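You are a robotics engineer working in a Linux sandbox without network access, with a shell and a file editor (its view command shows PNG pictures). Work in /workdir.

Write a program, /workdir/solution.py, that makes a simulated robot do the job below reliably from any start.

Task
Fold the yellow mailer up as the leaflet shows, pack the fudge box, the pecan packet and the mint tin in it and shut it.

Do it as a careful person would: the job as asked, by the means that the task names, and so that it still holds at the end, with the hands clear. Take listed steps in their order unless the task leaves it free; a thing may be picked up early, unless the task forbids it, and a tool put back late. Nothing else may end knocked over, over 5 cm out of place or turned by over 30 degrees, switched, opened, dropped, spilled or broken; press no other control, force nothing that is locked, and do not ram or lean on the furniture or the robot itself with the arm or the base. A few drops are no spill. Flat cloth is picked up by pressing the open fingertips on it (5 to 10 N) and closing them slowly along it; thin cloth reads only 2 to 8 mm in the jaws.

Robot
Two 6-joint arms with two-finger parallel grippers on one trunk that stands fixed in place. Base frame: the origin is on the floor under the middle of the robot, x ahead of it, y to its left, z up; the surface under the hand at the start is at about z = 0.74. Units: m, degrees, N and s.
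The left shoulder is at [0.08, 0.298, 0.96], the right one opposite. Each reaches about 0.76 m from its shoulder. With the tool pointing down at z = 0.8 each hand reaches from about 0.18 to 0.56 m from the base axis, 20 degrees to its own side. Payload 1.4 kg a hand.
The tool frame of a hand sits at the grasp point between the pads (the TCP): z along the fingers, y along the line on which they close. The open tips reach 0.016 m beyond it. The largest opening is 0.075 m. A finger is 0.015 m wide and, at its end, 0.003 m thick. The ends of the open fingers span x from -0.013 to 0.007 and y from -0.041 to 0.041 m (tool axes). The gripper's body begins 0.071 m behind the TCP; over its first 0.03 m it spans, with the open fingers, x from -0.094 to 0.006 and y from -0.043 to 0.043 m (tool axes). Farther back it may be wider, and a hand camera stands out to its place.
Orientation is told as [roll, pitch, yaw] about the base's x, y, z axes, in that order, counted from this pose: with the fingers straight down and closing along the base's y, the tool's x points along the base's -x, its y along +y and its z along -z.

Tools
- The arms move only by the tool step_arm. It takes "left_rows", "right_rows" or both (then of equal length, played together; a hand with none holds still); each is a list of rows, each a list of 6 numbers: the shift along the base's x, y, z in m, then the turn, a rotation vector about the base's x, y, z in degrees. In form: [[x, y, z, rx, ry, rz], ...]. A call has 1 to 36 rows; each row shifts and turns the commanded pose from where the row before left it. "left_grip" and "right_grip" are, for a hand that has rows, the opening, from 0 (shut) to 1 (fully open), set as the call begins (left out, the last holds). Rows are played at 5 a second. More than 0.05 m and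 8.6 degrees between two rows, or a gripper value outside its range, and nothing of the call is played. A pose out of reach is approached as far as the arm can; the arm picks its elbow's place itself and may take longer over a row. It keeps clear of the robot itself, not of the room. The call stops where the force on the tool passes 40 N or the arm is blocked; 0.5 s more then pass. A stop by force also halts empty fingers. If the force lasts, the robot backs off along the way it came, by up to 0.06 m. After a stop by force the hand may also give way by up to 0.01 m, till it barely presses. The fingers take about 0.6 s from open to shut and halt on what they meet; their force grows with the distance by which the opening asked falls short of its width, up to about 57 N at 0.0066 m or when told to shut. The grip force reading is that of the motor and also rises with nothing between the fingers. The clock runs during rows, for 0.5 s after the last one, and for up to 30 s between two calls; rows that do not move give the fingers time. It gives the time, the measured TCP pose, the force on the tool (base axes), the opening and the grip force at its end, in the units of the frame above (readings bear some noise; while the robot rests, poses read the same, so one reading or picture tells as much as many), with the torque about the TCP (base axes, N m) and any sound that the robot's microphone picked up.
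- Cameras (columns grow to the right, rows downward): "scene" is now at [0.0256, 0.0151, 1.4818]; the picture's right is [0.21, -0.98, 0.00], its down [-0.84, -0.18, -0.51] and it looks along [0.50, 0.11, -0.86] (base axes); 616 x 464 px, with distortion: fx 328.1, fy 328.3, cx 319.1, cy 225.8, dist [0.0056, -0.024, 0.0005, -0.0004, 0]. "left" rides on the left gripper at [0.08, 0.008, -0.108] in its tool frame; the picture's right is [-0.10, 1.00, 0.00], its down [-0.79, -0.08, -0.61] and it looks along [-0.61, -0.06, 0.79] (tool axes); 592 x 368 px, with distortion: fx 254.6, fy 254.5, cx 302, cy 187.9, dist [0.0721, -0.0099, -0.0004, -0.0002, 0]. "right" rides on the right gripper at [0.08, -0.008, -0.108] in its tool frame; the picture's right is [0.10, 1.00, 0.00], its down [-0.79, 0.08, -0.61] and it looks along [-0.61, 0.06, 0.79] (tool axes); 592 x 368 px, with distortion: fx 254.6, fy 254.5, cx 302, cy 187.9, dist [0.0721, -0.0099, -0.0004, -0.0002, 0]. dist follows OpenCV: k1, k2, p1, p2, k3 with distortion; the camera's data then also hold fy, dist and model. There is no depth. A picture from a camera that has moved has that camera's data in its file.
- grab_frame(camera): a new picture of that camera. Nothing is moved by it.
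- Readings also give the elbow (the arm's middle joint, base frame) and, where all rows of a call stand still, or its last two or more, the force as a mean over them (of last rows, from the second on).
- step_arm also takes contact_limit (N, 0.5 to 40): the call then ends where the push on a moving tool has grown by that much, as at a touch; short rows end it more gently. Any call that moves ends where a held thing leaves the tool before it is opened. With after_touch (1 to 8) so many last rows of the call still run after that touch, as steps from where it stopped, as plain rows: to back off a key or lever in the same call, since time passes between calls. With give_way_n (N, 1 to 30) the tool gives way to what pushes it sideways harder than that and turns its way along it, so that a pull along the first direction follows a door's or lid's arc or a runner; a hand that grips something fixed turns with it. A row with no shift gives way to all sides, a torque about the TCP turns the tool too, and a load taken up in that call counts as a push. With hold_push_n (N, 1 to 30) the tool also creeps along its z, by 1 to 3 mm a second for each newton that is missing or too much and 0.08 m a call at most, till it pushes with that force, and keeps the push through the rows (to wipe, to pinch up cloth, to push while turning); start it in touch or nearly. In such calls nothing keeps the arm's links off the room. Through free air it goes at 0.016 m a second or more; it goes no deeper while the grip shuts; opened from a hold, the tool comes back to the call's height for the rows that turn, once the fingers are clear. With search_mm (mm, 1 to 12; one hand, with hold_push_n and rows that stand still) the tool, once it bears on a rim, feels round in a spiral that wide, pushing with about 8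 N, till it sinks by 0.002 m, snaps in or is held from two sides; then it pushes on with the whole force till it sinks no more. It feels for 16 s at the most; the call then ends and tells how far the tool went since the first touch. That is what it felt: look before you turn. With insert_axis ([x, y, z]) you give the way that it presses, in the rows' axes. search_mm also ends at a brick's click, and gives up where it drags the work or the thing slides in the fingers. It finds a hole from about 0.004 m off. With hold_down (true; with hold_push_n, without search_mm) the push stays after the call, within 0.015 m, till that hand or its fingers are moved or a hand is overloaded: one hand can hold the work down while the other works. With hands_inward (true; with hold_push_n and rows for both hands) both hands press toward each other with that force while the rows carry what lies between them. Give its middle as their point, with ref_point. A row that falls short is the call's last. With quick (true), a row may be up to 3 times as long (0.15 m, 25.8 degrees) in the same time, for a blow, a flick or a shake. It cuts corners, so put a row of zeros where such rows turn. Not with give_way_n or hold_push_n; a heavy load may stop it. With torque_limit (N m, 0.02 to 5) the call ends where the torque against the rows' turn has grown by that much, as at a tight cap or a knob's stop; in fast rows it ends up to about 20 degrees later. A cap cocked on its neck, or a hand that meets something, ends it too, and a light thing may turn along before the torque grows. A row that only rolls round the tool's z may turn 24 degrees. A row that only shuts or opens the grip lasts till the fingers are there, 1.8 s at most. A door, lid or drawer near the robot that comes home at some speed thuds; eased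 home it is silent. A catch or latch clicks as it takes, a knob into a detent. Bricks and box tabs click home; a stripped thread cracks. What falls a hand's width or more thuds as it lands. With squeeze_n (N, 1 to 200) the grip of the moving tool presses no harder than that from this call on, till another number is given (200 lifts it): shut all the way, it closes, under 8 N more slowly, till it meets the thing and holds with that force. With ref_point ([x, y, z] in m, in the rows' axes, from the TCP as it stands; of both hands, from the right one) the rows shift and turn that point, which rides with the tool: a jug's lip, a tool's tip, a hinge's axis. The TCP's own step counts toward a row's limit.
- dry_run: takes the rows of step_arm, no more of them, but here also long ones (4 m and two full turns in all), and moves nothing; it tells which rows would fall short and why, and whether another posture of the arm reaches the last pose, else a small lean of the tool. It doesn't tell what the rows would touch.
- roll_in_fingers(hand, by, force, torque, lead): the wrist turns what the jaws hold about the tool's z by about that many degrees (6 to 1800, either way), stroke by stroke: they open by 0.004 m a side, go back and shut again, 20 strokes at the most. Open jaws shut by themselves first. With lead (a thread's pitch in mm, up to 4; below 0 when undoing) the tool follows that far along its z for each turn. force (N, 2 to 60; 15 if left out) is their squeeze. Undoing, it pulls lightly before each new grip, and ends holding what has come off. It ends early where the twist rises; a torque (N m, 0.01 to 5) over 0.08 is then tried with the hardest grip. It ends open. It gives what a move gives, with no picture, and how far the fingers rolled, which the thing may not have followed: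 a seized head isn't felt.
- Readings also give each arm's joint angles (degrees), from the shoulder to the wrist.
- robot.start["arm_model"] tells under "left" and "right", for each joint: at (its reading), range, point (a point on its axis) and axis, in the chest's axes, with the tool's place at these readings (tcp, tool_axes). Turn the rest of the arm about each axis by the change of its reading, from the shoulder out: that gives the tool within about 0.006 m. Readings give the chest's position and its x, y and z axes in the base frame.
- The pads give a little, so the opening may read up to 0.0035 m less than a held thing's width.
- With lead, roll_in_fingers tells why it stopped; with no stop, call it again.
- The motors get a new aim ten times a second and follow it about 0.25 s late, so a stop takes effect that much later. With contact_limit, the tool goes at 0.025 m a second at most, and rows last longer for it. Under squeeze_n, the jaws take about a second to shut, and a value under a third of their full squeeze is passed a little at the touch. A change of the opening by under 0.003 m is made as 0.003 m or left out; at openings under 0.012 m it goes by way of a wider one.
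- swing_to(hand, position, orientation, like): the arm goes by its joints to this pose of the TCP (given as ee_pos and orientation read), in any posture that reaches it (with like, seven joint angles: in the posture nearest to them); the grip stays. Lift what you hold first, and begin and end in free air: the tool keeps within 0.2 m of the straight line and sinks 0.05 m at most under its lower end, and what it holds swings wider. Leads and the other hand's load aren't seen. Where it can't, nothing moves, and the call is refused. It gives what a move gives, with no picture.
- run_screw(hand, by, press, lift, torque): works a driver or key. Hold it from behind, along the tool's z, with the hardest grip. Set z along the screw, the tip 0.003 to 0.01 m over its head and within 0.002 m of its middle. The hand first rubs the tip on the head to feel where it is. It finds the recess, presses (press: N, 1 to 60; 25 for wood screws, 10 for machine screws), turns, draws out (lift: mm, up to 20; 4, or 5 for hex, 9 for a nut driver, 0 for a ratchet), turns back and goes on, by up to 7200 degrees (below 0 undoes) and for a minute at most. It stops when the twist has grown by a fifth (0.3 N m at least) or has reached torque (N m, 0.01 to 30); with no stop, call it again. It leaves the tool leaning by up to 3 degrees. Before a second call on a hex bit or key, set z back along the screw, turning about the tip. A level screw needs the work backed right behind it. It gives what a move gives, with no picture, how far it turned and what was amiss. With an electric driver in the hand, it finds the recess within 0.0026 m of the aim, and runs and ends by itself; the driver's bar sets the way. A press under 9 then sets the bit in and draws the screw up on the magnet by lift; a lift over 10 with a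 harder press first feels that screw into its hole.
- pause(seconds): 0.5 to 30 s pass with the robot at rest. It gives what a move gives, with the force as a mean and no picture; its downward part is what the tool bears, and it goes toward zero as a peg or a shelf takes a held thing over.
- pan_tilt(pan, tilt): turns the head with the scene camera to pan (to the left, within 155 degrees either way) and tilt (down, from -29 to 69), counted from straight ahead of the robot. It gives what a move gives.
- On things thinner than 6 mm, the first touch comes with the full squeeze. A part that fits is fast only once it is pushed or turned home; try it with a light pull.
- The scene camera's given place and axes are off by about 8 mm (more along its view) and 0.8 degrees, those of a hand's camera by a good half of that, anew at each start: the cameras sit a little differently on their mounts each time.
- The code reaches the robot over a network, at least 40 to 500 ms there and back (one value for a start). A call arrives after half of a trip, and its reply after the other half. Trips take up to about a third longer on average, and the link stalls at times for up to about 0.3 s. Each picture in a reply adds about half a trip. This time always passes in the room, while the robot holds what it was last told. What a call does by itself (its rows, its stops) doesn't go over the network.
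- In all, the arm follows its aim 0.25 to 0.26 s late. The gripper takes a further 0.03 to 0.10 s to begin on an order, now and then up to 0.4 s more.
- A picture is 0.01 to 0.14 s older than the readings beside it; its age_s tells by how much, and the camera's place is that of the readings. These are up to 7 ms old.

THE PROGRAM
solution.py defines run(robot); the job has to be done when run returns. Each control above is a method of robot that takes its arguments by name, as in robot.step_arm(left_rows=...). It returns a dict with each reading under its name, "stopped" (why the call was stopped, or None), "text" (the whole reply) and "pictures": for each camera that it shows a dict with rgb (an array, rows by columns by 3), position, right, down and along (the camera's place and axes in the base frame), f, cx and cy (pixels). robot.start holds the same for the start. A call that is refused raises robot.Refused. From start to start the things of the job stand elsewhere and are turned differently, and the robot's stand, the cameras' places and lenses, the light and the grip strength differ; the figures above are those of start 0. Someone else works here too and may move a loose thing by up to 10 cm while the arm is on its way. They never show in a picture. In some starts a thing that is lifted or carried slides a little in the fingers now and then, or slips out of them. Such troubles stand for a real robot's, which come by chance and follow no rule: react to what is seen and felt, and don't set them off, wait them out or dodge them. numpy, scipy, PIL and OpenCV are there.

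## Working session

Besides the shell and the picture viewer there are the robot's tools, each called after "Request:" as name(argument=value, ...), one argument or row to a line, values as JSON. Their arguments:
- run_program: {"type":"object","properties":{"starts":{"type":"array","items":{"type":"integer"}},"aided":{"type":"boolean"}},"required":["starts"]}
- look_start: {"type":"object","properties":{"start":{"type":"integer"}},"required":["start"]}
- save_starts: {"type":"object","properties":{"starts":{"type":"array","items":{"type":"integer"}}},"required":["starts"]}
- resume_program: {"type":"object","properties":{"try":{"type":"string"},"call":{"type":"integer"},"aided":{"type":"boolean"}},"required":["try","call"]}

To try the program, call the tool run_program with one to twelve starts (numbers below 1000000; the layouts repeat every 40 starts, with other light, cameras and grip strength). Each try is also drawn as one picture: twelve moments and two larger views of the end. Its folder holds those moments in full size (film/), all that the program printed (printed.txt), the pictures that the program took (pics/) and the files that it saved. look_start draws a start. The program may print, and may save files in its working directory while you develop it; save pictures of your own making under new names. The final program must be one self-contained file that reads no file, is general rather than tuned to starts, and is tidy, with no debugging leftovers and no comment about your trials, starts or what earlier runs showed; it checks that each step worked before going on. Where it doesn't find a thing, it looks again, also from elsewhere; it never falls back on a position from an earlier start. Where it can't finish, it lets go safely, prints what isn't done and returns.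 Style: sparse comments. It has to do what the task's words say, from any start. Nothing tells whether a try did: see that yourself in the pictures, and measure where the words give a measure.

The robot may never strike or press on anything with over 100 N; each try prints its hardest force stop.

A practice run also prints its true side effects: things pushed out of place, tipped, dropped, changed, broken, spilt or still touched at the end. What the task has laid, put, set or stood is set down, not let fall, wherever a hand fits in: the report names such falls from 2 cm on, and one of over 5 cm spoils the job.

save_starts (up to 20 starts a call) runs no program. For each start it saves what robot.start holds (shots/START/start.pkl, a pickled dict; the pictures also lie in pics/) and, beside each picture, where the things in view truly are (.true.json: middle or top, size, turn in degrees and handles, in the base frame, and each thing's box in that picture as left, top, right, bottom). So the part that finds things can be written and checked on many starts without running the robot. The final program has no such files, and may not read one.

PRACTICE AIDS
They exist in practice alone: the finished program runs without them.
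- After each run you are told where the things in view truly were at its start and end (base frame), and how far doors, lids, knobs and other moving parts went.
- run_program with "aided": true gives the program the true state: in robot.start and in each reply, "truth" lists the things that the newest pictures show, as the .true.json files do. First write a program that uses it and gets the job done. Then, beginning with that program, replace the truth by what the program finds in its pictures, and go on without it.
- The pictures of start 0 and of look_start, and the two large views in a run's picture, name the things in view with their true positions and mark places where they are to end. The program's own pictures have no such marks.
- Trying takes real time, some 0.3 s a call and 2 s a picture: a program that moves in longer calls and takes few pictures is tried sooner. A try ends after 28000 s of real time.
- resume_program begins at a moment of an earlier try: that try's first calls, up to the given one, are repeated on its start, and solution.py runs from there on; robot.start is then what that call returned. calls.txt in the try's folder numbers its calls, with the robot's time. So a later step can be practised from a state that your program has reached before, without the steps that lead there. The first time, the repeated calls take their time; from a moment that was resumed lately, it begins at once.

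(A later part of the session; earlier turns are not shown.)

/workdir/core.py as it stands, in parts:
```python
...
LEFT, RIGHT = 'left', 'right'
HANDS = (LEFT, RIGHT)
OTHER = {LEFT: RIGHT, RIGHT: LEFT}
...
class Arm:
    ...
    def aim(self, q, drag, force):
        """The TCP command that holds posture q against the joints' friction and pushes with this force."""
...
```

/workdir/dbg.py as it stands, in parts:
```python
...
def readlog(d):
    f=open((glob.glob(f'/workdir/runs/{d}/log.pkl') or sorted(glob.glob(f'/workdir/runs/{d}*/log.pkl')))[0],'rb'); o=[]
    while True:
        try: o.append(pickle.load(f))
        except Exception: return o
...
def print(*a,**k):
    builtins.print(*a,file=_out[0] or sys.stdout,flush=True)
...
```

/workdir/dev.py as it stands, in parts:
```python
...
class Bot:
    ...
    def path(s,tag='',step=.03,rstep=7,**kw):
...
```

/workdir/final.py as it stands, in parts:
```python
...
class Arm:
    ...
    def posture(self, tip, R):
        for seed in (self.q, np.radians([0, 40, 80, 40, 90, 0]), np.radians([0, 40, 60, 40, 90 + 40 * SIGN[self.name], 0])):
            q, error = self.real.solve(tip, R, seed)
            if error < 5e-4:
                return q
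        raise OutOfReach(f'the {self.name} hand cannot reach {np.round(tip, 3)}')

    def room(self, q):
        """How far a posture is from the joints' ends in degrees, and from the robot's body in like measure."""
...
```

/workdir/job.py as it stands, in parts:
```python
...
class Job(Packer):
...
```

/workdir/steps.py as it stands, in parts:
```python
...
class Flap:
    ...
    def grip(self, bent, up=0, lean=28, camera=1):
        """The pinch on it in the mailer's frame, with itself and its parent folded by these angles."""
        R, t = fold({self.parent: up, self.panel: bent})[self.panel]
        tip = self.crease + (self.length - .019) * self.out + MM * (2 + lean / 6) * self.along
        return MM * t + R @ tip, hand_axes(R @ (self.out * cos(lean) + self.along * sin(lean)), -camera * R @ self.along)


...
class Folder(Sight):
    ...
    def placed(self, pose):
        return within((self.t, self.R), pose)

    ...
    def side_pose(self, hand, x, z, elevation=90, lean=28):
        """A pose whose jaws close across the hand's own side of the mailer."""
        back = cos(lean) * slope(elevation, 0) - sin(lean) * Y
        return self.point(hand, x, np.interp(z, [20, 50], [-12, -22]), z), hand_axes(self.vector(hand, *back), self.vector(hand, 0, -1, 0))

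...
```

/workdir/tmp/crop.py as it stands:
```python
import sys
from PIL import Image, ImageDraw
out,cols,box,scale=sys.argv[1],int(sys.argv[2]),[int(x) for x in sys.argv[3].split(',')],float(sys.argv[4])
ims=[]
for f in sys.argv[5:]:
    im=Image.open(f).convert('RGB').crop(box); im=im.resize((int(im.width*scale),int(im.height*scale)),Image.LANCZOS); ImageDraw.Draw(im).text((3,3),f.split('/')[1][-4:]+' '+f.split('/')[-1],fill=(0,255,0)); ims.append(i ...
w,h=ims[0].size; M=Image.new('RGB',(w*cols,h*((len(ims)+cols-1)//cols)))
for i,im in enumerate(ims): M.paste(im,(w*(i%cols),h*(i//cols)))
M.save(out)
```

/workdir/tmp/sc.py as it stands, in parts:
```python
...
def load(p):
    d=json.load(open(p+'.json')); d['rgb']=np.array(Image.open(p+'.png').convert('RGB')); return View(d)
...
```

```bash
cd /workdir && grep -h "TROUBLE" runs/1[01][0-9]_start*/dbg.txt runs/12[0-9]_start*/dbg.txt >/dev/null; for f in runs/11[0-9]_start*/dbg.txt runs/12[0-9]_start*/dbg.txt; do grep "TROUBLE" $f | sed -e 's/ | M.*//' -e 's/(the readings are from after the stop)//' -e 's/; the commanded pose is now the measured one//' -e 's/stopped in row [0-9]* //' | sed "s#^#$(echo $f | cut -d/ -f2) #"; done | cut -c1-210
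```

```text
110_start10 [407] 770s TROUBLE pack (left hand): the held thing left the tool lay_in>move>play
110_start14 [344] 645s TROUBLE not locked left
110_start14 [375] 698s TROUBLE not locked left
110_start14 [406] 752s TROUBLE not locked left
110_start14 [439] 810s TROUBLE not locked left
110_start14 [474] 871s TROUBLE not locked left
110_start14 [474] 871s TROUBLE fold_left_side the left side does not lock close_side
110_start15 [372] 669s TROUBLE pack the pecan packet is out of reach lay_in>park>rake
110_start15 [376] 671s TROUBLE pack the pecan packet is out of reach lay_in>park>rake
110_start15 [380] 673s TROUBLE pack the pecan packet is out of reach lay_in>park>rake
110_start15 [384] 676s TROUBLE pack the pecan packet is out of reach lay_in>park>rake
110_start15 [388] 678s TROUBLE pack the pecan packet is out of reach lay_in>park>rake
110_start16 [6] 8s TROUBLE survey the mailer has moved 
110_start16 [16] 20s TROUBLE survey the mailer has moved 
110_start16 [26] 32s TROUBLE survey the mailer has moved 
110_start16 [36] 43s TROUBLE survey the mailer has moved 
110_start16 [46] 55s TROUBLE survey the mailer has moved 
110_start18 [523] 1010s TROUBLE shut a move fell short tuck_flap>lift>move>play
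110_start19 [47] 81s TROUBLE clear_table the pecan packet is not in the fingers park>pick>check_load
110_start19 [433] 764s TROUBLE pack (right hand): the held thing left the tool lay_in>move>play
110_start20 [373] 670s TROUBLE pack the pecan packet is not in the fingers lay_in>pick>check_load
110_start21 [47] 86s TROUBLE clear_table the mint tin is not in the fingers park>pick>check_load
110_start23 [430] 762s TROUBLE pack the mint tin is not where it was lay_in>pick
110_start24 [87] 153s TROUBLE clear_table (left hand): the held thing left the tool park>play
110_start24 [142] 258s TROUBLE raise_wall the edge of the left back ear was not caught lead>take>span
110_start24 [157] 285s TROUBLE raise_wall (right hand): the force on the tool passed its limit at 40 N  lead>take>span>move>play
110_start24 [521] 947s TROUBLE pack the mint tin is not in the fingers lay_in>pick>check_load
110_start24 [572] 1043s TROUBLE shut (left hand): the force on the tool passed its limit at 40 N  brace>move>play
110_start26 [201] 399s TROUBLE fold_ears the mailer has moved hold_front>take>near>approach
110_start26 [532] 970s TROUBLE shut a move fell short tuck_flap>lift>move>play
111_start14 [330] 615s TROUBLE side (left hand): the force on the tool passed its limit at 40 N  roll>move>play
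111_start14 [336] 621s TROUBLE not locked left
112_start14 [378] 696s TROUBLE not locked right
112_start14 [391] 717s TROUBLE not locked right
112_start14 [399] 731s TROUBLE side a move fell short roll>side_way>move>play
112_start14 [405] 738s TROUBLE not locked right
112_start14 [414] 753s TROUBLE side a move fell short roll>side_way>move>play>play
112_start14 [420] 760s TROUBLE not locked right
115_start16 [98] 174s TROUBLE raise_wall a move fell short lead>let_go>release>move>play
115_start16 [402] 721s TROUBLE pack (left hand): the held thing left the tool lay_in>play
115_start16 [466] 808s TROUBLE pack (right hand): the held thing left the tool lay_in>play
115_start27 [66] 116s TROUBLE clear_table the pecan packet does not come down park
115_start29 [247] 464s TROUBLE raise_wall the mailer could not be turned 
115_start29 [304] 565s TROUBLE raise_wall the mailer could not be turned 
115_start29 [361] 665s TROUBLE raise_wall the mailer could not be turned 
115_start29 [418] 765s TROUBLE raise_wall the mailer could not be turned 
115_start29 [475] 862s TROUBLE raise_wall the mailer could not be turned 
115_start32 [117] 227s TROUBLE raise_wall the edge of the front was not caught lead>take>span
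115_start32 [437] 853s TROUBLE pack the pecan packet is not where it was lay_in>pick
115_start33 [185] 381s TROUBLE raise_wall no flap of the mailer is within reach lead
115_start33 [187] 382s TROUBLE raise_wall no flap of the mailer is within reach lead
115_start33 [189] 384s TROUBLE raise_wall no flap of the mailer is within reach lead
115_start33 [191] 386s TROUBLE raise_wall no flap of the mailer is within reach lead
115_start33 [193] 388s TROUBLE raise_wall no flap of the mailer is within reach lead
115_start35 [389] 795s TROUBLE pack the fudge box is not where it was lay_in>pick
115_start39 [50] 101s TROUBLE clear_table the pecan packet is not in sight spot
115_start39 [66] 133s TROUBLE clear_table the pecan packet is not in sight spot
115_start39 [82] 164s TROUBLE clear_table the pecan packet is not in sight spot
115_start39 [98] 195s TROUBLE clear_table the pecan packet is not in sight spot
115_start39 [114] 227s TROUBLE clear_table the pecan packet is not in sight spot
116_start19 [47] 80s TROUBLE clear_table the pecan packet is not in the fingers park>pick>check_load
116_start39 [62] 121s TROUBLE clear_table a move fell short park>rake>move>play>play
116_start39 [78] 146s TROUBLE clear_table a move fell short park>rake>move>play>play
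116_start39 [94] 172s TROUBLE clear_table a move fell short park>rake>move>play>play
116_start39 [110] 198s TROUBLE clear_table a move fell short park>rake>move>play>play
116_start39 [126] 223s TROUBLE clear_table a move fell short park>rake>move>play>play
117_start19 [49] 79s TROUBLE clear_table (left hand): the held thing left the tool park>play
118_start41 [522] 995s TROUBLE shut a move fell short tuck_flap>lift>move>play
118_start43 [209] 412s TROUBLE fold_ears the mailer has moved hold_front>take>near>approach
118_start43 [493] 928s TROUBLE shut (left hand): the force on the tool passed its limit at 40 N  brace>move>play
118_start47 [236] 458s TROUBLE ear right back ear
118_start48 [65] 118s TROUBLE clear_table the fudge box is not where it was park>pick
118_start48 [84] 152s TROUBLE clear_table the fudge box is not where it was park>pick
118_start48 [103] 184s TROUBLE clear_table the fudge box is not where it was park>pick
118_start48 [122] 214s TROUBLE clear_table the fudge box is not where it was park>pick
118_start48 [141] 246s TROUBLE clear_table the fudge box is not where it was park>pick
118_start76 [417] 720s TROUBLE pack (right hand): the held thing left the tool lay_in>play
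118_start76 [435] 747s TROUBLE pack (right hand): the held thing left the tool lay_in>pick>move>play
118_start76 [487] 847s TROUBLE shut (left hand): the force on the tool passed its limit at 40 N  brace>move>play
118_start77 [250] 529s TROUBLE ear right back ear
118_start77 [388] 795s TROUBLE pack (left hand): the held thing left the tool lay_in>move>play
123_start2015 [360] 702s TROUBLE not locked left
123_start2015 [379] 737s TROUBLE not locked left
123_start2015 [398] 773s TROUBLE not locked left
123_start2015 [417] 809s TROUBLE not locked left
123_start2015 [436] 844s TROUBLE not locked left
123_start2015 [436] 844s TROUBLE fold_left_side the left side does not lock close_side
123_start2027 [47] 83s TROUBLE clear_table the fudge box is not in the fingers park>pick>check_load
123_start2027 [83] 143s TROUBLE clear_table the pecan packet does not come down park
123_start2027 [539] 980s TROUBLE shut (left hand): the arm was blocked brace>hover>play
126_start3001 [523] 958s TROUBLE shut a move fell short tuck_flap>lift>move>play>play
126_start3002 [47] 89s TROUBLE clear_table the pecan packet is not in the fingers park>pick>check_load
126_start3002 [107] 207s TROUBLE raise_wall (right hand): the arm was blocked (hand on something outside) lead>take>span>move>play
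126_start3002 [149] 295s TROUBLE raise_wall (right hand): the arm was blocked (hand on something outside) lead>take>span>move>play
126_start3002 [202] 410s TROUBLE raise_wall the edge of the front was not caught lead>take>span
126_start3002 [255] 521s TROUBLE raise_wall the edge of the front was not caught lead>take>span
126_start3002 [290] 595s TROUBLE raise_wall (right hand): the force on the tool passed its limit at 40 N  lead>take>skim>move>play
126_start3031 [379] 693s TROUBLE pack the fudge box is not where it was lay_in>pick
```

```bash
cd /workdir && ls runs/125_start3001/pics | grep png | tail -24 | tr '\n' ' '; echo; awk '$1>=300' runs/125_start3001/calls.txt | awk '{printf "%s:%s(%.1f) ", $1, substr($4,1,2), $2-p; p=$2}' | fold -w 220; echo; grep -n "STEP fold_right_side" -A26 runs/126_start3001/dbg.txt | cut -c1-200; F=$(ls runs/125_start3001/pics/*scene.png | tail -9); python3 tmp/crop.py tmp/m.png 3 200,110,440,330 2.4 $F
```

```text
223_scene.png 239_scene.png 246_scene.png 253_scene.png 266_scene.png 268_scene.png 274_scene.png 290_scene.png 297_scene.png 304_scene.png 311_scene.png 321_scene.png 332_scene.png 371_scene.png 381_scene.png 408_scene.png 409_scene.png 425_scene.png 426_scene.png 442_scene.png 443_scene.png 460_scene.png 461_scene.png 477_scene.png 
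300:gr(576.4) 301:st(2.5) 302:sw(0.9) 303:st(4.1) 304:st(1.0) 305:st(2.3) 306:st(1.1) 307:st(1.1) 308:st(1.6) 309:st(2.7) 310:sw(0.9) 311:st(5.3) 312:st(2.0) 313:st(1.3) 314:st(2.0) 315:st(1.5) 316:st(2.9) 317:st(2.3) 31
8:st(1.1) 319:st(2.3) 320:st(3.0) 321:st(1.8) 322:st(1.3) 323:sw(0.9) 324:st(1.5) 325:st(0.8) 326:st(0.9) 327:st(1.5) 328:st(1.9) 329:st(0.8) 330:st(0.9) 331:st(1.5) 332:st(1.9) 333:st(0.9) 334:st(1.1) 335:st(1.5) 336:st
(1.3) 337:st(1.8) 338:gr(0.2) 339:st(2.2) 340:sw(0.8) 341:st(1.7) 342:st(3.5) 343:st(1.4) 344:st(1.7) 345:st(1.7) 346:st(0.9) 347:st(1.4) 348:gr(0.2) 349:st(2.5) 350:sw(0.9) 351:st(4.1) 352:st(1.0) 353:st(2.3) 354:st(1.1
) 355:st(1.1) 356:st(1.7) 357:st(2.6) 358:sw(0.9) 359:st(5.3) 360:st(2.1) 361:st(1.6) 362:st(0.9) 363:st(0.9) 364:st(1.4) 365:st(1.1) 366:st(1.1) 367:st(1.1) 368:st(0.8) 369:st(2.5) 370:st(2.3) 371:st(1.5) 372:sw(0.9) 37
3:st(2.0) 374:gr(0.1) 375:gr(0.4) 376:st(1.9) 377:sw(0.9) 378:st(5.3) 379:st(2.0) 380:st(1.3) 381:st(1.5) 382:st(0.9) 383:st(1.0) 384:st(1.1) 385:st(1.1) 386:st(1.1) 387:st(1.6) 388:st(1.1) 389:st(1.3) 390:st(2.0) 391:gr
(0.1) 392:gr(0.4) 393:st(2.0) 394:sw(0.9) 395:st(5.2) 396:st(2.1) 397:st(1.9) 398:st(1.5) 399:st(0.9) 400:st(1.0) 401:st(1.1) 402:st(1.1) 403:st(1.1) 404:st(1.6) 405:st(1.1) 406:st(1.3) 407:st(1.9) 408:gr(0.1) 409:gr(0.4
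) 410:st(1.9) 411:sw(0.9) 412:st(5.3) 413:st(2.2) 414:st(1.8) 415:st(1.5) 416:st(0.9) 417:st(1.0) 418:st(1.1) 419:st(1.1) 420:st(1.0) 421:st(1.7) 422:st(0.9) 423:st(1.1) 424:st(1.3) 425:st(1.9) 426:gr(0.1) 427:gr(0.4) 42
8:st(1.9) 429:sw(0.9) 430:st(5.3) 431:st(2.2) 432:st(1.2) 433:st(1.5) 434:st(0.9) 435:st(1.1) 436:st(1.1) 437:st(1.0) 438:st(1.1) 439:st(1.7) 440:st(1.1) 441:st(1.2) 442:st(1.9) 443:gr(0.2) 444:st(1.3) 445:st(2.9) 446:st
(1.1) 447:st(1.6) 448:st(1.1) 449:st(1.3) 450:st(1.1) 451:st(1.3) 452:st(2.8) 
153:[318] 604s STEP fold_right_side
154-[322] pinched l[-95 -23 46] e[5 2 2] F[-2 -1 3] w9.0/35  | M[0.425, 0.013, 0.741] y-89 t0 F=88 B=88 lfe=90 rfe=90 lbe=90 rbe=91 lo=90.4 lt=89.5 li=91.0 ro=90.4 rt=1 ri=3 
155-[323] holds l[-94 -25 44] e[4 4 4] F[-1 0 11] w9.0/34  | M[0.425, 0.013, 0.741] y-89 t0 F=88 B=88 lfe=90 rfe=90 lbe=90 rbe=91 lo=90.4 lt=89.5 li=91.0 ro=90.4 rt=1 ri=3 
156-[328] see q0.97 err(-0.4,0.8,-0.8) moved 1/0 ro~48 | M[0.425, 0.013, 0.741] y-89 t0 F=88 B=88 lfe=90 lbe=90 lo=90.4 lt=89.5 li=91.0 rt=1 ri=18 lw=-5 
157-[331] stood r[92 -19 92] e[-2 -3 0] F[2 -1 2] w0.0/42  | M[0.425, 0.013, 0.741] y-89 t0 F=88 B=88 lfe=90 rfe=90 lbe=90 rbe=90 lo=90.4 lt=89.5 li=91.0 ro=89.9 rt=4 ri=23 
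158-[333] bent r[79 -22 78] e[-2 0 0] F[5 -1 6] w0.0/42  | M[0.425, 0.013, 0.741] y-89 t0 F=88 B=88 lfe=90 rfe=90 lbe=90 rbe=90 lo=90.4 lt=89.5 li=90.9 ro=90.4 rt=47 ri=43 
159-[334] follow [-2  1  0] r[77 -23 71] e[-2 1 0] F[1 0 6] w0.0/42  | M[0.425, 0.013, 0.741] y-89 t0 F=88 B=88 lfe=90 rfe=90 lbe=90 rbe=90 lo=90.4 lt=89.5 li=90.9 ro=90.3 rt=76.9 ri=39 
160-[335] follow [3 3 5] r[73 -25 59] e[1 4 5] F[-2 0 3] w0.0/43  | M[0.425, 0.013, 0.741] y-89 t0 F=88 B=88 lfe=90 rfe=89 lbe=90 rbe=89 lo=90.4 lt=89.5 li=90.9 ro=87.6 rt=90.1 ri=41 
161-[339] stood r[68 -21 74] e[0 -1 0] F[1 -2 1] w64.2/0  | M[0.426, 0.013, 0.741] y-89 t0 F=88 B=88 lfe=90 rfe=90 lbe=90 rbe=90 lo=90.4 lt=89.5 li=90.9 ro=89.5 rt=58 ri=24 
162-[340] down r[76 -20 58] e[4 -2 -4] F[1 -2 1] w44.2/0  | M[0.426, 0.013, 0.741] y-89 t0 F=88 B=88 lfe=90 rfe=90 lbe=90 rbe=90 lo=90.3 lt=89.6 li=90.9 ro=89.7 rt=82.3 ri=34 
163-  <341> stopped in row 3 (right hand): the held thing left the tool; the commanded pose is now the measured one
164-[343] narrow r[89 -18 58] e[-1 -4 -5] F[-1 1 2] w18.6/4  | M[0.426, 0.013, 0.741] y-89 t0 F=88 B=88 lfe=90 rfe=90 lbe=90 rbe=90 lo=90.4 lt=89.6 li=90.9 ro=90.4 rt=99.1 ri=50 
165-[344] half r[85 -15 47] e[3 -4 -7] F[1 -2 4] w25.9/2  | M[0.426, 0.013, 0.741] y-89 t0 F=88 B=88 lfe=90 rfe=90 lbe=90 rbe=90 lo=90.4 lt=89.6 li=90.9 ro=90.0 rt=99.0 ri=50 
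166-  <345> right hand out of reach, approached as far as the arm can: row 3 (row 3: the arm would meet the other arm; short by 0.006 m and 1.0 degrees)
167-  <346> right hand out of reach, approached as far as the arm can: row 2 (row 2: the arm would meet the other arm; short by 0.006 m and 1.0 degrees)
168-[347] low r[87 -11 38] e[0 -1 -19] F[1 -1 4] w25.9/2  | M[0.426, 0.013, 0.741] y-89 t0 F=88 B=88 lfe=90 rfe=90 lbe=90 rbe=90 lo=90.4 lt=89.6 li=90.8 ro=90.4 rt=99.4 ri=59 
169-[348] squeezed r[88 -10 38] e[-1 -2 -19] F[6 -5 10] w17.4/25  | M[0.427, 0.013, 0.741] y-89 t0 F=88 B=88 lfe=90 rfe=90 lbe=90 rbe=90 lo=90.4 lt=89.6 li=90.8 ro=90.4 rt=76.4 ri=92.3 
170-[349] squeezed r[91 -9 38] e[-4 -3 -19] F[6 -3 7] w10.0/43  | M[0.428, 0.014, 0.742] y-88 t0 F=88 B=88 lfe=90 rfe=90 lbe=90 rbe=90 lo=90.4 lt=89.6 li=90.8 ro=90.4 rt=68.8 ri=111.2 
171-[350] eased r[89 -9 40] e[0 -6 -13] F[-2 3 -1] w16.2/1  | M[0.428, 0.014, 0.741] y-88 t0 F=88 B=88 lfe=90 rfe=89 lbe=90 rbe=89 lo=90.4 lt=89.6 li=90.8 ro=89.3 rt=74.7 ri=96.9 
172-[351] gripped r[90 -10 40] e[-1 -5 -13] F[0 2 0] w12.3/8  | M[0.428, 0.014, 0.742] y-88 t0 F=88 B=88 lfe=90 rfe=90 lbe=90 rbe=90 lo=90.4 lt=89.6 li=90.8 ro=90.4 rt=69.1 ri=106.1 
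173-[352] dragged r[91 -21 15] e[-2 6 0] F[0 2 8] w9.3/9  | M[0.428, 0.014, 0.741] y-88 t0 F=87 B=88 lfe=90 rfe=90 lbe=90 rbe=90 lo=90.4 lt=89.7 li=90.8 ro=90.3 rt=69.7 ri=110.4 
174-[354] eased r[90 -15 37] e[-1 0 -10] F[1 1 -1] w16.3/0  | M[0.428, 0.014, 0.741] y-89 t0 F=87 B=88 lfe=90 rfe=90 lbe=90 rbe=90 lo=90.4 lt=89.7 li=90.8 ro=89.9 rt=69.5 ri=109.3 
175-[355] gripped r[91 -17 37] e[-2 2 -10] F[1 0 0] w9.6/6  | M[0.428, 0.014, 0.742] y-89 t0 F=87 B=88 lfe=90 rfe=90 lbe=90 rbe=90 lo=90.4 lt=89.7 li=90.7 ro=90.3 rt=71.1 ri=109.0 
176-  <356> heard: click, click
177-[356] dragged r[90 -22 19] e[-1 7 -4] F[1 1 12] w9.7/6  | M[0.428, 0.014, 0.741] y-89 t0 F=89 B=89 lfe=90 rfe=90 lbe=90 rbe=90 lo=90.3 lt=89.7 li=90.7 ro=90.4 rt=83.0 ri=97.3 
178-[359] off r[88 -23 99] e[2 1 -11] F[1 -1 0] w22.6/0  | M[0.427, 0.014, 0.741] y-89 t0 F=89 B=89 lfe=90 rfe=90 lbe=90 lo=90.4 lt=89.7 li=90.7 ro=89.6 rt=83.0 ri=96.7 
179-[361] follow [0 2 2] r[87 -24 76] e[0 2 2] F[0 0 1] w0.0/42  | M[0.427, 0.014, 0.741] y-89 t0 F=89 B=89 lfe=90 rfe=90 lbe=90 rbe=90 lo=90.4 lt=89.7 li=90.7 ro=89.6 rt=83.0 ri=96.7 
```

View /workdir/tmp/m.png

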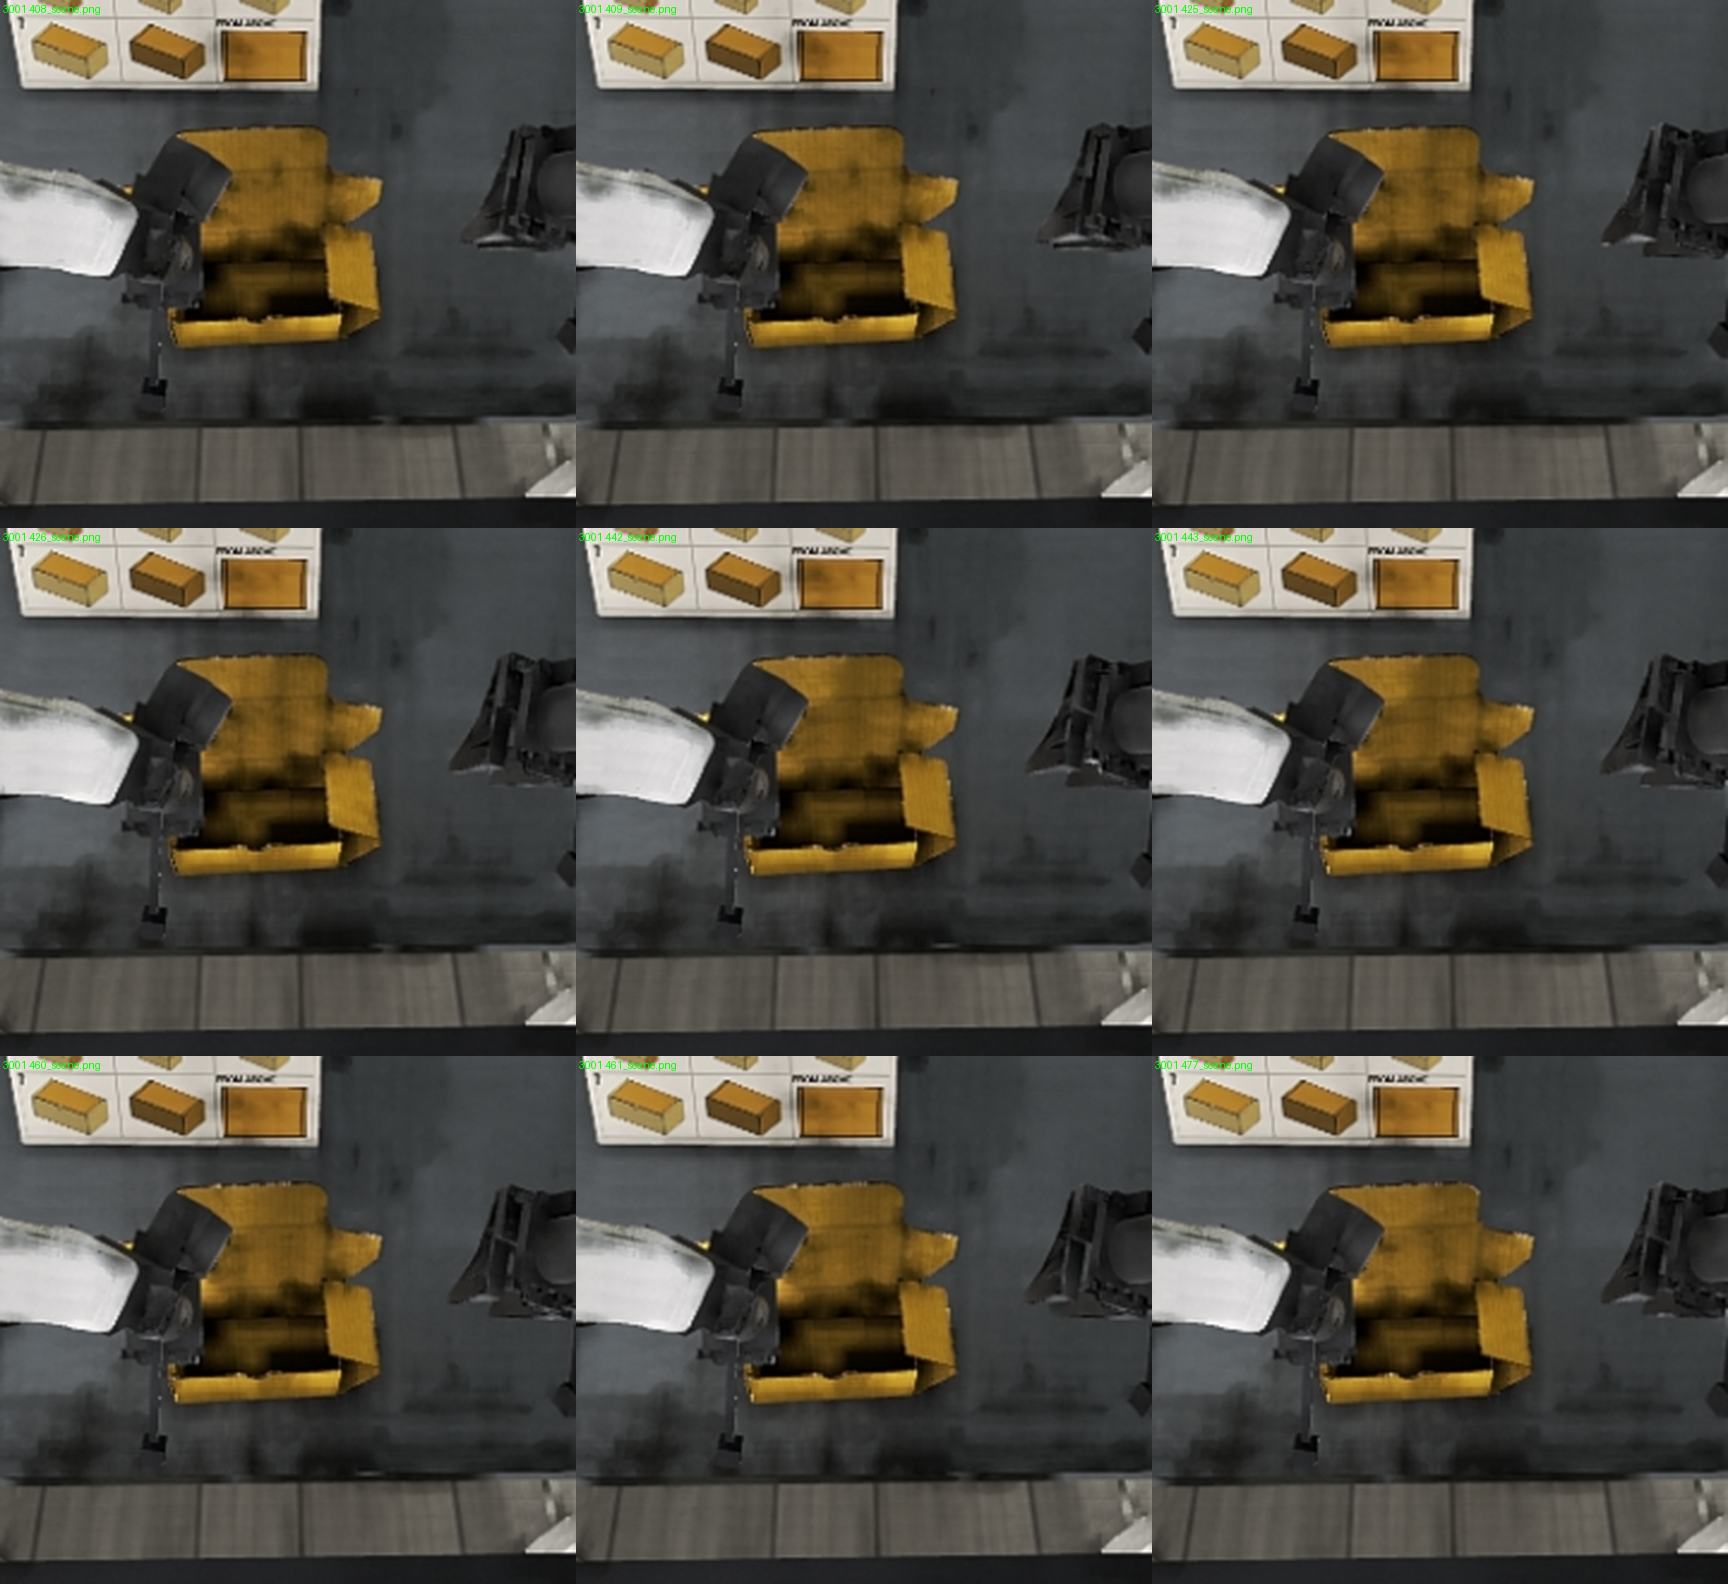

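```bash
cd /workdir && grep -c "meet the other arm" runs/1[012][0-9]_start*/dbg.txt | grep -v ':0'; grep -h -o "(row [0-9]*: [^;]*;" runs/1[012][0-9]_start*/dbg.txt | sed 's/(row [0-9]*: //' | sort | uniq -c | sort -rn; cat > tmp/gap.py <<'E'
import sys; sys.path.insert(0,'/workdir')
from dbg import *
from job import *
import re as _re
def segd(a,b,c,d):
    P=np.linspace(a,b,25); Q=np.linspace(c,d,25); return np.linalg.norm(P[:,None]-Q,axis=2).min()
rows=[]
for run in sorted(os.path.basename(x) for x in glob.glob('runs/1[12][0-9]_start*') if os.path.exists(x+'/dbg.txt') and os.path.exists(x+'/log.pkl')):
    L={e['n']:e for e in readlog(run) if e['name']!='state'}
    txt=open(f'runs/{run}/dbg.txt').read()
    met={int(n) for n in _re.findall(r'<(\d+)>.*meet the other arm',txt)}
    for n,e in L.items():
        if e['name']!='step_arm': continue
        d=e['d']; P={}
        for h in HANDS:
            p,R=d['arm'][h].command; P[h]=p,R
        if np.linalg.norm(P[LEFT][0]-P[RIGHT][0])>.26: continue
        w={h:P[h][0]+P[h][1]@[0,0,-.185] for h in HANDS}
        g=segd(P[LEFT][0]+P[LEFT][1]@[0,0,-.08],w[LEFT],P[RIGHT][0]+P[RIGHT][1]@[0,0,-.08],w[RIGHT])
        tag=_re.search(rf'\[{n}\] (\w+)',txt)
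        rows.append((np.linalg.norm(w[LEFT]-w[RIGHT]),g,run,n,tag[1] if tag else '-',n in met))
rows.sort()
for r in rows[:45]: builtins.print('%.3f %.3f'%r[:2],*r[2:])
builtins.print('met:')
for r in rows:
    if r[5]: builtins.print('%.3f %.3f'%r[:2],*r[2:])
E
python3 tmp/gap.py; python3 - <<'E'
import pickle,numpy as np
s=pickle.load(open('/workdir/shots/0/start.pkl','rb')); m=s['arm_model']['left']
R=np.array(m['tool_axes'])
for p,a in zip(m['point'],m['axis']): print(np.round(R@(np.array(p)-m['tcp']),3),np.round(R@a,2))
E
```

```text
runs/102_start0/dbg.txt:1
runs/105_start10/dbg.txt:1
runs/106_start1/dbg.txt:4
runs/106_start22/dbg.txt:1
runs/110_start18/dbg.txt:1
runs/110_start26/dbg.txt:1
runs/112_start14/dbg.txt:7
runs/118_start41/dbg.txt:4
runs/118_start47/dbg.txt:1
runs/126_start3001/dbg.txt:5
     59 the arm would meet the robot's body;
     26 the arm would meet the other arm;
      6 the arm can't take that pose from this posture;
0.142 0.142 112_start14 399 731s True
0.143 0.143 112_start14 413 - True
0.143 0.143 112_start14 414 753s True
0.145 0.144 126_start3001 345 - True
0.145 0.144 126_start3001 346 - True
0.145 0.144 126_start3001 347 low False
0.145 0.144 126_start3001 348 squeezed False
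0.145 0.144 126_start3001 349 squeezed False
0.147 0.147 112_start14 415 - False
0.147 0.147 112_start14 416 - False
0.147 0.146 112_start14 428 low False
0.147 0.146 112_start14 429 squeezed False
0.147 0.146 112_start14 430 squeezed False
0.147 0.145 112_start14 417 - True
0.147 0.146 118_start41 346 - True
0.147 0.146 118_start41 347 - True
0.147 0.146 118_start41 348 - True
0.147 0.146 118_start41 349 low False
0.147 0.146 118_start41 350 squeezed False
0.147 0.146 118_start41 351 squeezed False
0.148 0.148 112_start14 398 half False
0.148 0.147 112_start14 396 down False
0.149 0.148 112_start14 386 low False
0.149 0.148 112_start14 387 squeezed False
0.149 0.149 112_start14 400 - False
0.149 0.149 112_start14 401 - False
0.150 0.150 112_start14 412 half False
0.150 0.149 112_start14 410 down False
0.150 0.149 112_start14 363 - True
0.150 0.149 112_start14 364 - True
0.150 0.149 112_start14 365 follow False
0.151 0.151 126_start3001 344 half False
0.151 0.151 126_start3001 340 down False
0.151 0.151 115_start16 364 low False
0.151 0.151 115_start16 365 squeezed False
0.151 0.151 115_start16 366 squeezed False
0.152 0.151 126_start3031 350 low False
0.152 0.151 126_start3031 351 squeezed False
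0.152 0.152 118_start42 342 low False
0.152 0.152 118_start42 343 squeezed False
0.152 0.152 115_start31 348 low False
0.152 0.152 115_start31 349 squeezed False
0.152 0.152 115_start31 350 squeezed False
0.153 0.153 118_start41 345 half False
0.153 0.153 112_start14 427 half False
met:
0.142 0.142 112_start14 399 731s True
0.143 0.143 112_start14 413 - True
0.143 0.143 112_start14 414 753s True
0.145 0.144 126_start3001 345 - True
0.145 0.144 126_start3001 346 - True
0.147 0.145 112_start14 417 - True
0.147 0.146 118_start41 346 - True
0.147 0.146 118_start41 347 - True
0.147 0.146 118_start41 348 - True
0.150 0.149 112_start14 363 - True
0.150 0.149 112_start14 364 - True
0.153 0.148 112_start14 402 - True
0.274 0.178 126_start3001 524 - True
[0.233 0.03  0.093] [ 0.   -0.01  1.  ]
[0.213 0.028 0.052] [-0.11  0.99  0.01]
[0.213 0.028 0.052] [0. 0. 0.]
[ 0.205  0.029 -0.212] [-0.11  0.99  0.01]
[-0.044  0.001 -0.24 ] [-0.11  0.99  0.01]
[-0.083 -0.005 -0.166] [-0.99 -0.11  0.  ]
[-0.044  0.    -0.131] [ 0. -0. -1.]
```

```bash
cd /workdir && cat > tmp/gap2.py <<'E'
import sys; sys.path.insert(0,'/workdir')
from dbg import *
from job import *
import re as _re
def seg(P,a,b): return np.linspace(P[0]+P[1]@[0,0,a],P[0]+P[1]@[0,0,b],30)
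def gap(A,B,a=-.08,b=-.185): return np.linalg.norm(seg(A,a,b)[:,None]-seg(B,a,b),axis=2).min()
for run in sorted(os.path.basename(x) for x in glob.glob('runs/1[12][0-9]_start*') if os.path.exists(x+'/dbg.txt') and os.path.exists(x+'/log.pkl')):
    L={e['n']:e for e in readlog(run) if e['name']!='state'}
    txt=open(f'runs/{run}/dbg.txt').read()
    o=''
    for side in 'lr':
        m=_re.search(rf'\[(\d+)\] half {side}.*?\[(\d+)\] low {side}',txt,_re.S)
        if not m: continue
        d=L[int(m[2])]['d']; j=Job.__new__(Job); j.__dict__.update(d); h=LEFT if side=='l' else RIGHT
        A=d['arm'][h].command; B=d['arm'][OTHER[h]].command; M=d['arm'][OTHER[h]].pose(d['reply'])
        o+=f' {side} cmd {gap(A,B)*1e3:.0f} meas {gap(A,M)*1e3:.0f}'
        if side=='r':
            a=d['arm'][LEFT]
            for pose in (j.side_pose(LEFT,90,48),j.side_pose(LEFT,92,51,90,38),j.side_pose(LEFT,92,54,90,45),j.placed(HOLDS[LEFT].grip(88,0,22,-1))):
                q=a.posture(*pose); o+=f' [{gap(A,a.aim(q,a.drag,a.force))*1e3:.0f} r{a.room(q):.0f}]'
    if o: builtins.print(run,o,'MET' if 'meet the other' in txt else '')
E
python3 tmp/gap2.py; grep -h "meet the other" runs/1[012][0-9]_start*/dbg.txt | cut -c1-180
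```

```text
110_start10  l cmd 161 meas 149 r cmd 155 meas 147 [155 r28] [168 r24] [178 r22] [182 r29] 
110_start13  l cmd 161 meas 149 r cmd 161 meas 152 [160 r29] [173 r26] [182 r23] [177 r29] 
110_start14  l cmd 160 meas 146 
110_start15  l cmd 173 meas 160 r cmd 167 meas 160 [166 r28] [176 r23] [185 r21] [189 r30] 
110_start18  l cmd 160 meas 152 r cmd 159 meas 149 [158 r25] [170 r21] [179 r19] [176 r25] MET
110_start19  l cmd 169 meas 153 r cmd 160 meas 153 [159 r29] [171 r25] [180 r23] [182 r30] 
110_start20  l cmd 158 meas 147 r cmd 156 meas 148 [156 r27] [169 r24] [180 r21] [172 r28] 
110_start21  l cmd 168 meas 155 r cmd 162 meas 155 [162 r28] [172 r25] [180 r23] [179 r29] 
110_start23  l cmd 171 meas 157 r cmd 165 meas 158 [164 r28] [174 r23] [182 r21] [186 r29] 
110_start24  l cmd 169 meas 158 r cmd 166 meas 157 [165 r28] [175 r25] [184 r23] [181 r29] 
110_start26  l cmd 156 meas 148 r cmd 158 meas 147 [158 r24] [172 r21] [182 r19] [179 r25] MET
111_start14  l cmd 160 meas 146 r cmd 155 meas 149 [155 r27] [166 r24] [175 r21] [177 r28] 
112_start14  l cmd 160 meas 146 r cmd 156 meas 155 [155 r27] [166 r23] [175 r21] [177 r27] MET
113_start14  l cmd 160 meas 146 r cmd 156 meas 150 [155 r27] [166 r23] [175 r21] [177 r28] 
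114_start19  l cmd 169 meas 153 r cmd 159 meas 153 [159 r29] [171 r26] [180 r24] [182 r30] 
115_start15  l cmd 173 meas 161 r cmd 167 meas 161 [166 r29] [176 r24] [185 r22] [188 r30] 
115_start16  l cmd 164 meas 146 r cmd 151 meas 147 [153 r32] [160 r28] [168 r26] [174 r33] 
115_start27  l cmd 162 meas 149 r cmd 157 meas 152 [157 r27] [168 r22] [178 r20] [189 r28] 
115_start28  l cmd 168 meas 156 r cmd 161 meas 151 [163 r28] [174 r25] [183 r22] [183 r29] 
115_start30  l cmd 159 meas 146 r cmd 158 meas 150 [156 r27] [169 r24] [179 r21] [178 r28] 
115_start31  l cmd 152 meas 140 r cmd 152 meas 143 [150 r28] [161 r24] [170 r22] [167 r28] 
115_start32  l cmd 162 meas 149 r cmd 155 meas 147 [156 r27] [168 r23] [178 r21] [177 r28] 
115_start34  l cmd 171 meas 159 r cmd 165 meas 156 [166 r27] [176 r24] [185 r22] [183 r28] 
115_start35  l cmd 165 meas 155 r cmd 167 meas 156 [167 r27] [180 r24] [190 r22] [183 r28] 
118_start40  l cmd 163 meas 156 r cmd 164 meas 154 [163 r25] [177 r22] [188 r20] [184 r26] 
118_start41  l cmd 151 meas 139 r cmd 146 meas 137 [145 r27] [156 r24] [164 r22] [163 r28] MET
118_start42  l cmd 152 meas 138 r cmd 152 meas 142 [151 r28] [162 r25] [170 r22] [162 r29] 
118_start43  l cmd 160 meas 147 r cmd 156 meas 150 [155 r28] [166 r24] [176 r22] [180 r29] 
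118_start47  l cmd 160 meas 150 r cmd 162 meas 153 [161 r26] [173 r23] [182 r21] [176 r27] MET
118_start49  l cmd 156 meas 146 r cmd 156 meas 148 [155 r26] [168 r22] [178 r20] [177 r27] 
118_start69  l cmd 163 meas 151 r cmd 159 meas 150 [160 r26] [171 r23] [180 r20] [179 r27] 
118_start73  l cmd 171 meas 160 r cmd 165 meas 157 [161 r28] [172 r23] [182 r21] [184 r29] 
118_start76  l cmd 157 meas 145 r cmd 155 meas 146 [155 r26] [168 r23] [177 r21] [174 r27] 
118_start77  l cmd 169 meas 154 r cmd 165 meas 159 [162 r27] [172 r22] [181 r20] [183 r30] 
118_start78  l cmd 166 meas 152 r cmd 160 meas 154 [160 r29] [171 r24] [181 r22] [184 r30] 
123_start2010  l cmd 157 meas 146 r cmd 153 meas 145 [155 r27] [167 r24] [177 r22] [182 r28] 
123_start2015  l cmd 174 meas 159 
123_start2027  l cmd 163 meas 149 r cmd 157 meas 153 [157 r28] [169 r24] [179 r22] [190 r29] 
126_start3001  l cmd 150 meas 137 r cmd 144 meas 136 [144 r28] [154 r25] [162 r23] [161 r29] MET
126_start3031  l cmd 153 meas 140 r cmd 151 meas 143 [150 r28] [161 r25] [170 r23] [168 r29] 
  <477> right hand out of reach, approached as far as the arm can: row 1 (row 1: the arm would meet the other arm; short by 0.01 m and 2.0 degrees)
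  <697> right hand out of reach, approached as far as the arm can: row 1 (row 1: the arm would meet the other arm; short by 0.006 m and 1.0 degrees)
  <375> right hand out of reach, approached as far as the arm can: row 2 (row 2: the arm would meet the other arm; short by 0.005 m and 1.0 degrees)
  <376> left hand out of reach, approached as far as the arm can: row 1 (row 1: the arm would meet the other arm; short by 0.027 m and 6.0 degrees)
  <380> left hand out of reach, approached as far as the arm can: row 2 (row 2: the arm would meet the other arm; short by 0.009 m and 0.0 degrees)
  <381> right hand out of reach, approached as far as the arm can: row 1 (row 1: the arm would meet the other arm; short by 0.005 m and 1.0 degrees)
  <503> right hand out of reach, approached as far as the arm can: row 2 (row 2: the arm would meet the other arm; short by 0.005 m and 1.0 degrees) 
  <523> right hand out of reach, approached as far as the arm can: row 3 (row 3: the arm would meet the other arm; short by 0.012 m and 2.0 degrees)
  <532> right hand out of reach, approached as far as the arm can: row 3 (row 3: the arm would meet the other arm; short by 0.008 m and 1.0 degrees)
  <363> right hand out of reach, approached as far as the arm can: row 2 (row 2: the arm would meet the other arm; short by 0.003 m and 0.0 degrees)
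  <364> right hand out of reach, approached as far as the arm can: row 2 (row 2: the arm would meet the other arm; short by 0.004 m and 1.0 degrees)
  <399> right hand out of reach, approached as far as the arm can: row 3 (row 3: the arm would meet the other arm; short by 0.006 m and 0.0 degrees)
  <402> right hand out of reach, approached as far as the arm can: row 1 (row 1: the arm would meet the other arm; short by 0.005 m and 0.0 degrees)
  <413> right hand out of reach, approached as far as the arm can: row 3 (row 3: the arm would meet the other arm; short by 0.004 m and 0.0 degrees)
  <414> right hand out of reach, approached as far as the arm can: row 2 (row 2: the arm would meet the other arm; short by 0.005 m and 0.0 degrees)
  <417> right hand out of reach, approached as far as the arm can: row 1 (row 1: the arm would meet the other arm; short by 0.005 m and 0.0 degrees)
  <346> right hand out of reach, approached as far as the arm can: row 2 (row 2: the arm would meet the other arm; short by 0.005 m and 0.0 degrees)
  <347> right hand out of reach, approached as far as the arm can: row 2 (row 2: the arm would meet the other arm; short by 0.006 m and 1.0 degrees)
  <348> right hand out of reach, approached as far as the arm can: row 2 (row 2: the arm would meet the other arm; short by 0.006 m and 1.0 degrees)
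  <522> right hand out of reach, approached as far as the arm can: row 3 (row 3: the arm would meet the other arm; short by 0.014 m and 2.0 degrees)
  <503> right hand out of reach, approached as far as the arm can: row 3 (row 3: the arm would meet the other arm; short by 0.004 m and 1.0 degrees)
  <345> right hand out of reach, approached as far as the arm can: row 3 (row 3: the arm would meet the other arm; short by 0.006 m and 1.0 degrees)
  <346> right hand out of reach, approached as far as the arm can: row 2 (row 2: the arm would meet the other arm; short by 0.006 m and 1.0 degrees)
  <522> right hand out of reach, approached as far as the arm can: row 2 (row 2: the arm would meet the other arm; short by 0.007 m and 1.0 degrees)
  <523> right hand out of reach, approached as far as the arm can: row 2 (row 2: the arm would meet the other arm; short by 0.012 m and 2.0 degrees)
  <524> left hand out of reach, approached as far as the arm can: row 1 (row 1: the arm would meet the other arm; short by 0.035 m and 6.0 degrees)
```

```bash
cd /workdir && f(){ awk -v a=$2 -v b=$3 '{if($1>=a&&$1<=b) printf "%s:%s(%.1f) ", $1, substr($4,1,2), $2-p; p=$2}' runs/$1/calls.txt; echo; }; f 126_start3031 270 290; f 125_start3031 256 276; grep -h -B3 -A1 "brace>move" runs/1[12][0-9]_start*/dbg.txt | cut -c1-250; grep -h "planted" runs/11[58]_start*/dbg.txt | cut -c1-80 | head -30; grep -h -o "moved 1/-0 B~[0-9]* \|B~[0-9]* " runs/118_start40/dbg.txt | head -3; for f in runs/1[12][0-9]_start*/dbg.txt; do grep -A1 -m1 "STEP fold_left_side" $f | grep -o " B=[0-9]*" | tr '\n' ' '; done
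```

```text
270:st(4.0) 271:st(3.0) 272:gr(0.0) 273:st(1.4) 274:sw(0.7) 275:st(4.2) 276:st(1.4) 277:st(1.8) 278:st(1.4) 279:st(1.1) 280:st(1.6) 281:st(1.0) 282:gr(0.1) 283:st(3.3) 284:sw(0.8) 285:st(2.2) 286:st(3.2) 287:st(3.5) 288:st(1.4) 289:st(1.0) 290:st(1.6) 
256:st(4.0) 257:st(2.9) 258:gr(0.1) 259:st(1.4) 260:sw(0.7) 261:st(4.2) 262:st(1.4) 263:st(1.0) 264:st(0.8) 265:st(0.9) 266:st(1.6) 267:st(1.0) 268:st(1.5) 269:st(1.0) 270:st(1.3) 271:st(0.9) 272:st(1.2) 273:st(3.6) 274:gr(0.2) 275:st(4.5) 276:gr(0.0) 
[569] wings  | M[0.445, -0.005, 0.741] y-89 t0 
[569] 1034s STEP shut
  <572>  stopped in row 8 (left hand): the force on the tool passed its limit at 40 N (the readings are from after the stop); the commanded pose is now the measured one
[572] 1043s TROUBLE shut stopped in row 8 (left hand): the force on the tool passed its limit at 40 N (the readings are from after the stop); the commanded pose is now the measured one brace>move>play
[578] see q0.96 err(0.1,0.0,-0.8) moved 8/3  | M[0.437, -0.004, 0.741] y-86 t0 
--
[489] wings  | M[0.45, 0.015, 0.741] y-85 t0 
[489] 916s STEP shut
  <493>  stopped in row 14 (left hand): the force on the tool passed its limit at 40 N (the readings are from after the stop); the commanded pose is now the measured one
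[493] 928s TROUBLE shut stopped in row 14 (left hand): the force on the tool passed its limit at 40 N (the readings are from after the stop); the commanded pose is now the measured one brace>move>play
[499] see q0.95 err(0.6,0.3,-0.5) moved 6/2  | M[0.444, 0.016, 0.741] y-83 t0 
--
[483] wings  | M[0.459, 0.0, 0.741] y-90 t0 
[483] 835s STEP shut
  <487>  stopped in row 15 (left hand): the force on the tool passed its limit at 40 N (the readings are from after the stop); the commanded pose is now the measured one
[487] 847s TROUBLE shut stopped in row 15 (left hand): the force on the tool passed its limit at 40 N (the readings are from after the stop); the commanded pose is now the measured one brace>move>play
[493] see q0.94 err(1.3,2.5,-0.6) moved 6/2  | M[0.452, 0.002, 0.741] y-87 t0 
[494] planted l[26 90 7] e[4 -3 -4] F[-2 -3 15] w0.0/37  | M[0.442, 0.011, 0.741
[518] planted l[28 91 8] e[2 -4 -5] F[-1 -2 14] w0.0/44  | M[0.452, 0.027, 0.741
[513] planted l[26 89 8] e[4 -2 -5] F[-3 -2 15] w0.0/44  | M[0.431, 0.012, 0.741
[491] planted l[31 86 7] e[-1 1 -4] F[0 0 14] w0.0/39  | M[0.439, -0.004, 0.741]
[490] planted l[29 84 5] e[1 3 -2] F[-2 -4 14] w0.0/38  | M[0.439, 0.003, 0.741]
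[462] planted l[31 88 3] e[-1 -1 0] F[0 0 11] w0.0/38  | M[0.458, -0.004, 0.741]
[511] planted l[30 90 5] e[0 -3 -2] F[0 -3 13] w0.0/43  | M[0.437, 0.0, 0.741] y
[452] planted l[30 89 4] e[0 -2 -1] F[-1 -2 12] w0.0/36  | M[0.446, -0.01, 0.741
[485] planted l[30 86 4] e[0 1 -1] F[-1 -2 13] w0.0/42  | M[0.439, -0.005, 0.741
[494] planted l[30 86 7] e[0 1 -4] F[-2 -3 15] w0.0/42  | M[0.431, -0.01, 0.741]
[465] planted l[32 90 2] e[-2 -3 1] F[0 0 12] w0.0/40  | M[0.46, 0.002, 0.741] y
[536] planted l[33 89 8] e[-3 -2 -5] F[3 2 15] w0.0/42  | M[0.455, 0.001, 0.741]
[475] planted l[29 92 1] e[1 -5 2] F[0 0 15] w0.0/41  | M[0.464, 0.009, 0.741] y
[503] planted l[30 87 7] e[0 0 -4] F[-2 -3 14] w0.0/44  | M[0.439, 0.015, 0.741]
[446] planted l[29 86 3] e[1 1 0] F[-1 -2 13] w0.0/39  | M[0.448, -0.007, 0.741]
[407] planted l[31 88 5] e[-1 -1 -2] F[-1 -1 13] w0.0/40  | F=90 lo=89.6 lt=91.8
[503] planted l[28 86 4] e[2 1 -1] F[-1 -3 13] w0.0/43  | M[0.441, -0.007, 0.741
[506] planted l[28 90 7] e[2 -3 -4] F[-1 -1 14] w0.0/42  | M[0.437, 0.003, 0.741
[497] planted l[30 87 2] e[0 0 1] F[0 -1 13] w0.0/41  | M[0.447, 0.001, 0.741] y
[528] planted l[23 76 7] e[7 11 -4] F[-4 -4 18] w0.0/37  | M[0.424, 0.021, 0.741
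[476] planted l[29 89 7] e[1 -2 -4] F[-1 -2 14] w0.0/36  | M[0.439, 0.013, 0.741
B~66 
B~64 
B~62 
 B=59  B=59  B=54  B=54  B=59  B=57  B=55  B=58  B=54  B=58  B=55  B=52  B=57  B=57  B=59  B=55  B=57  B=58  B=59  B=58  B=56  B=59  B=59  B=57  B=61  B=59  B=55  B=58  B=58  B=60  B=58  B=59  B=53  B=58  B=58  B=57 
```

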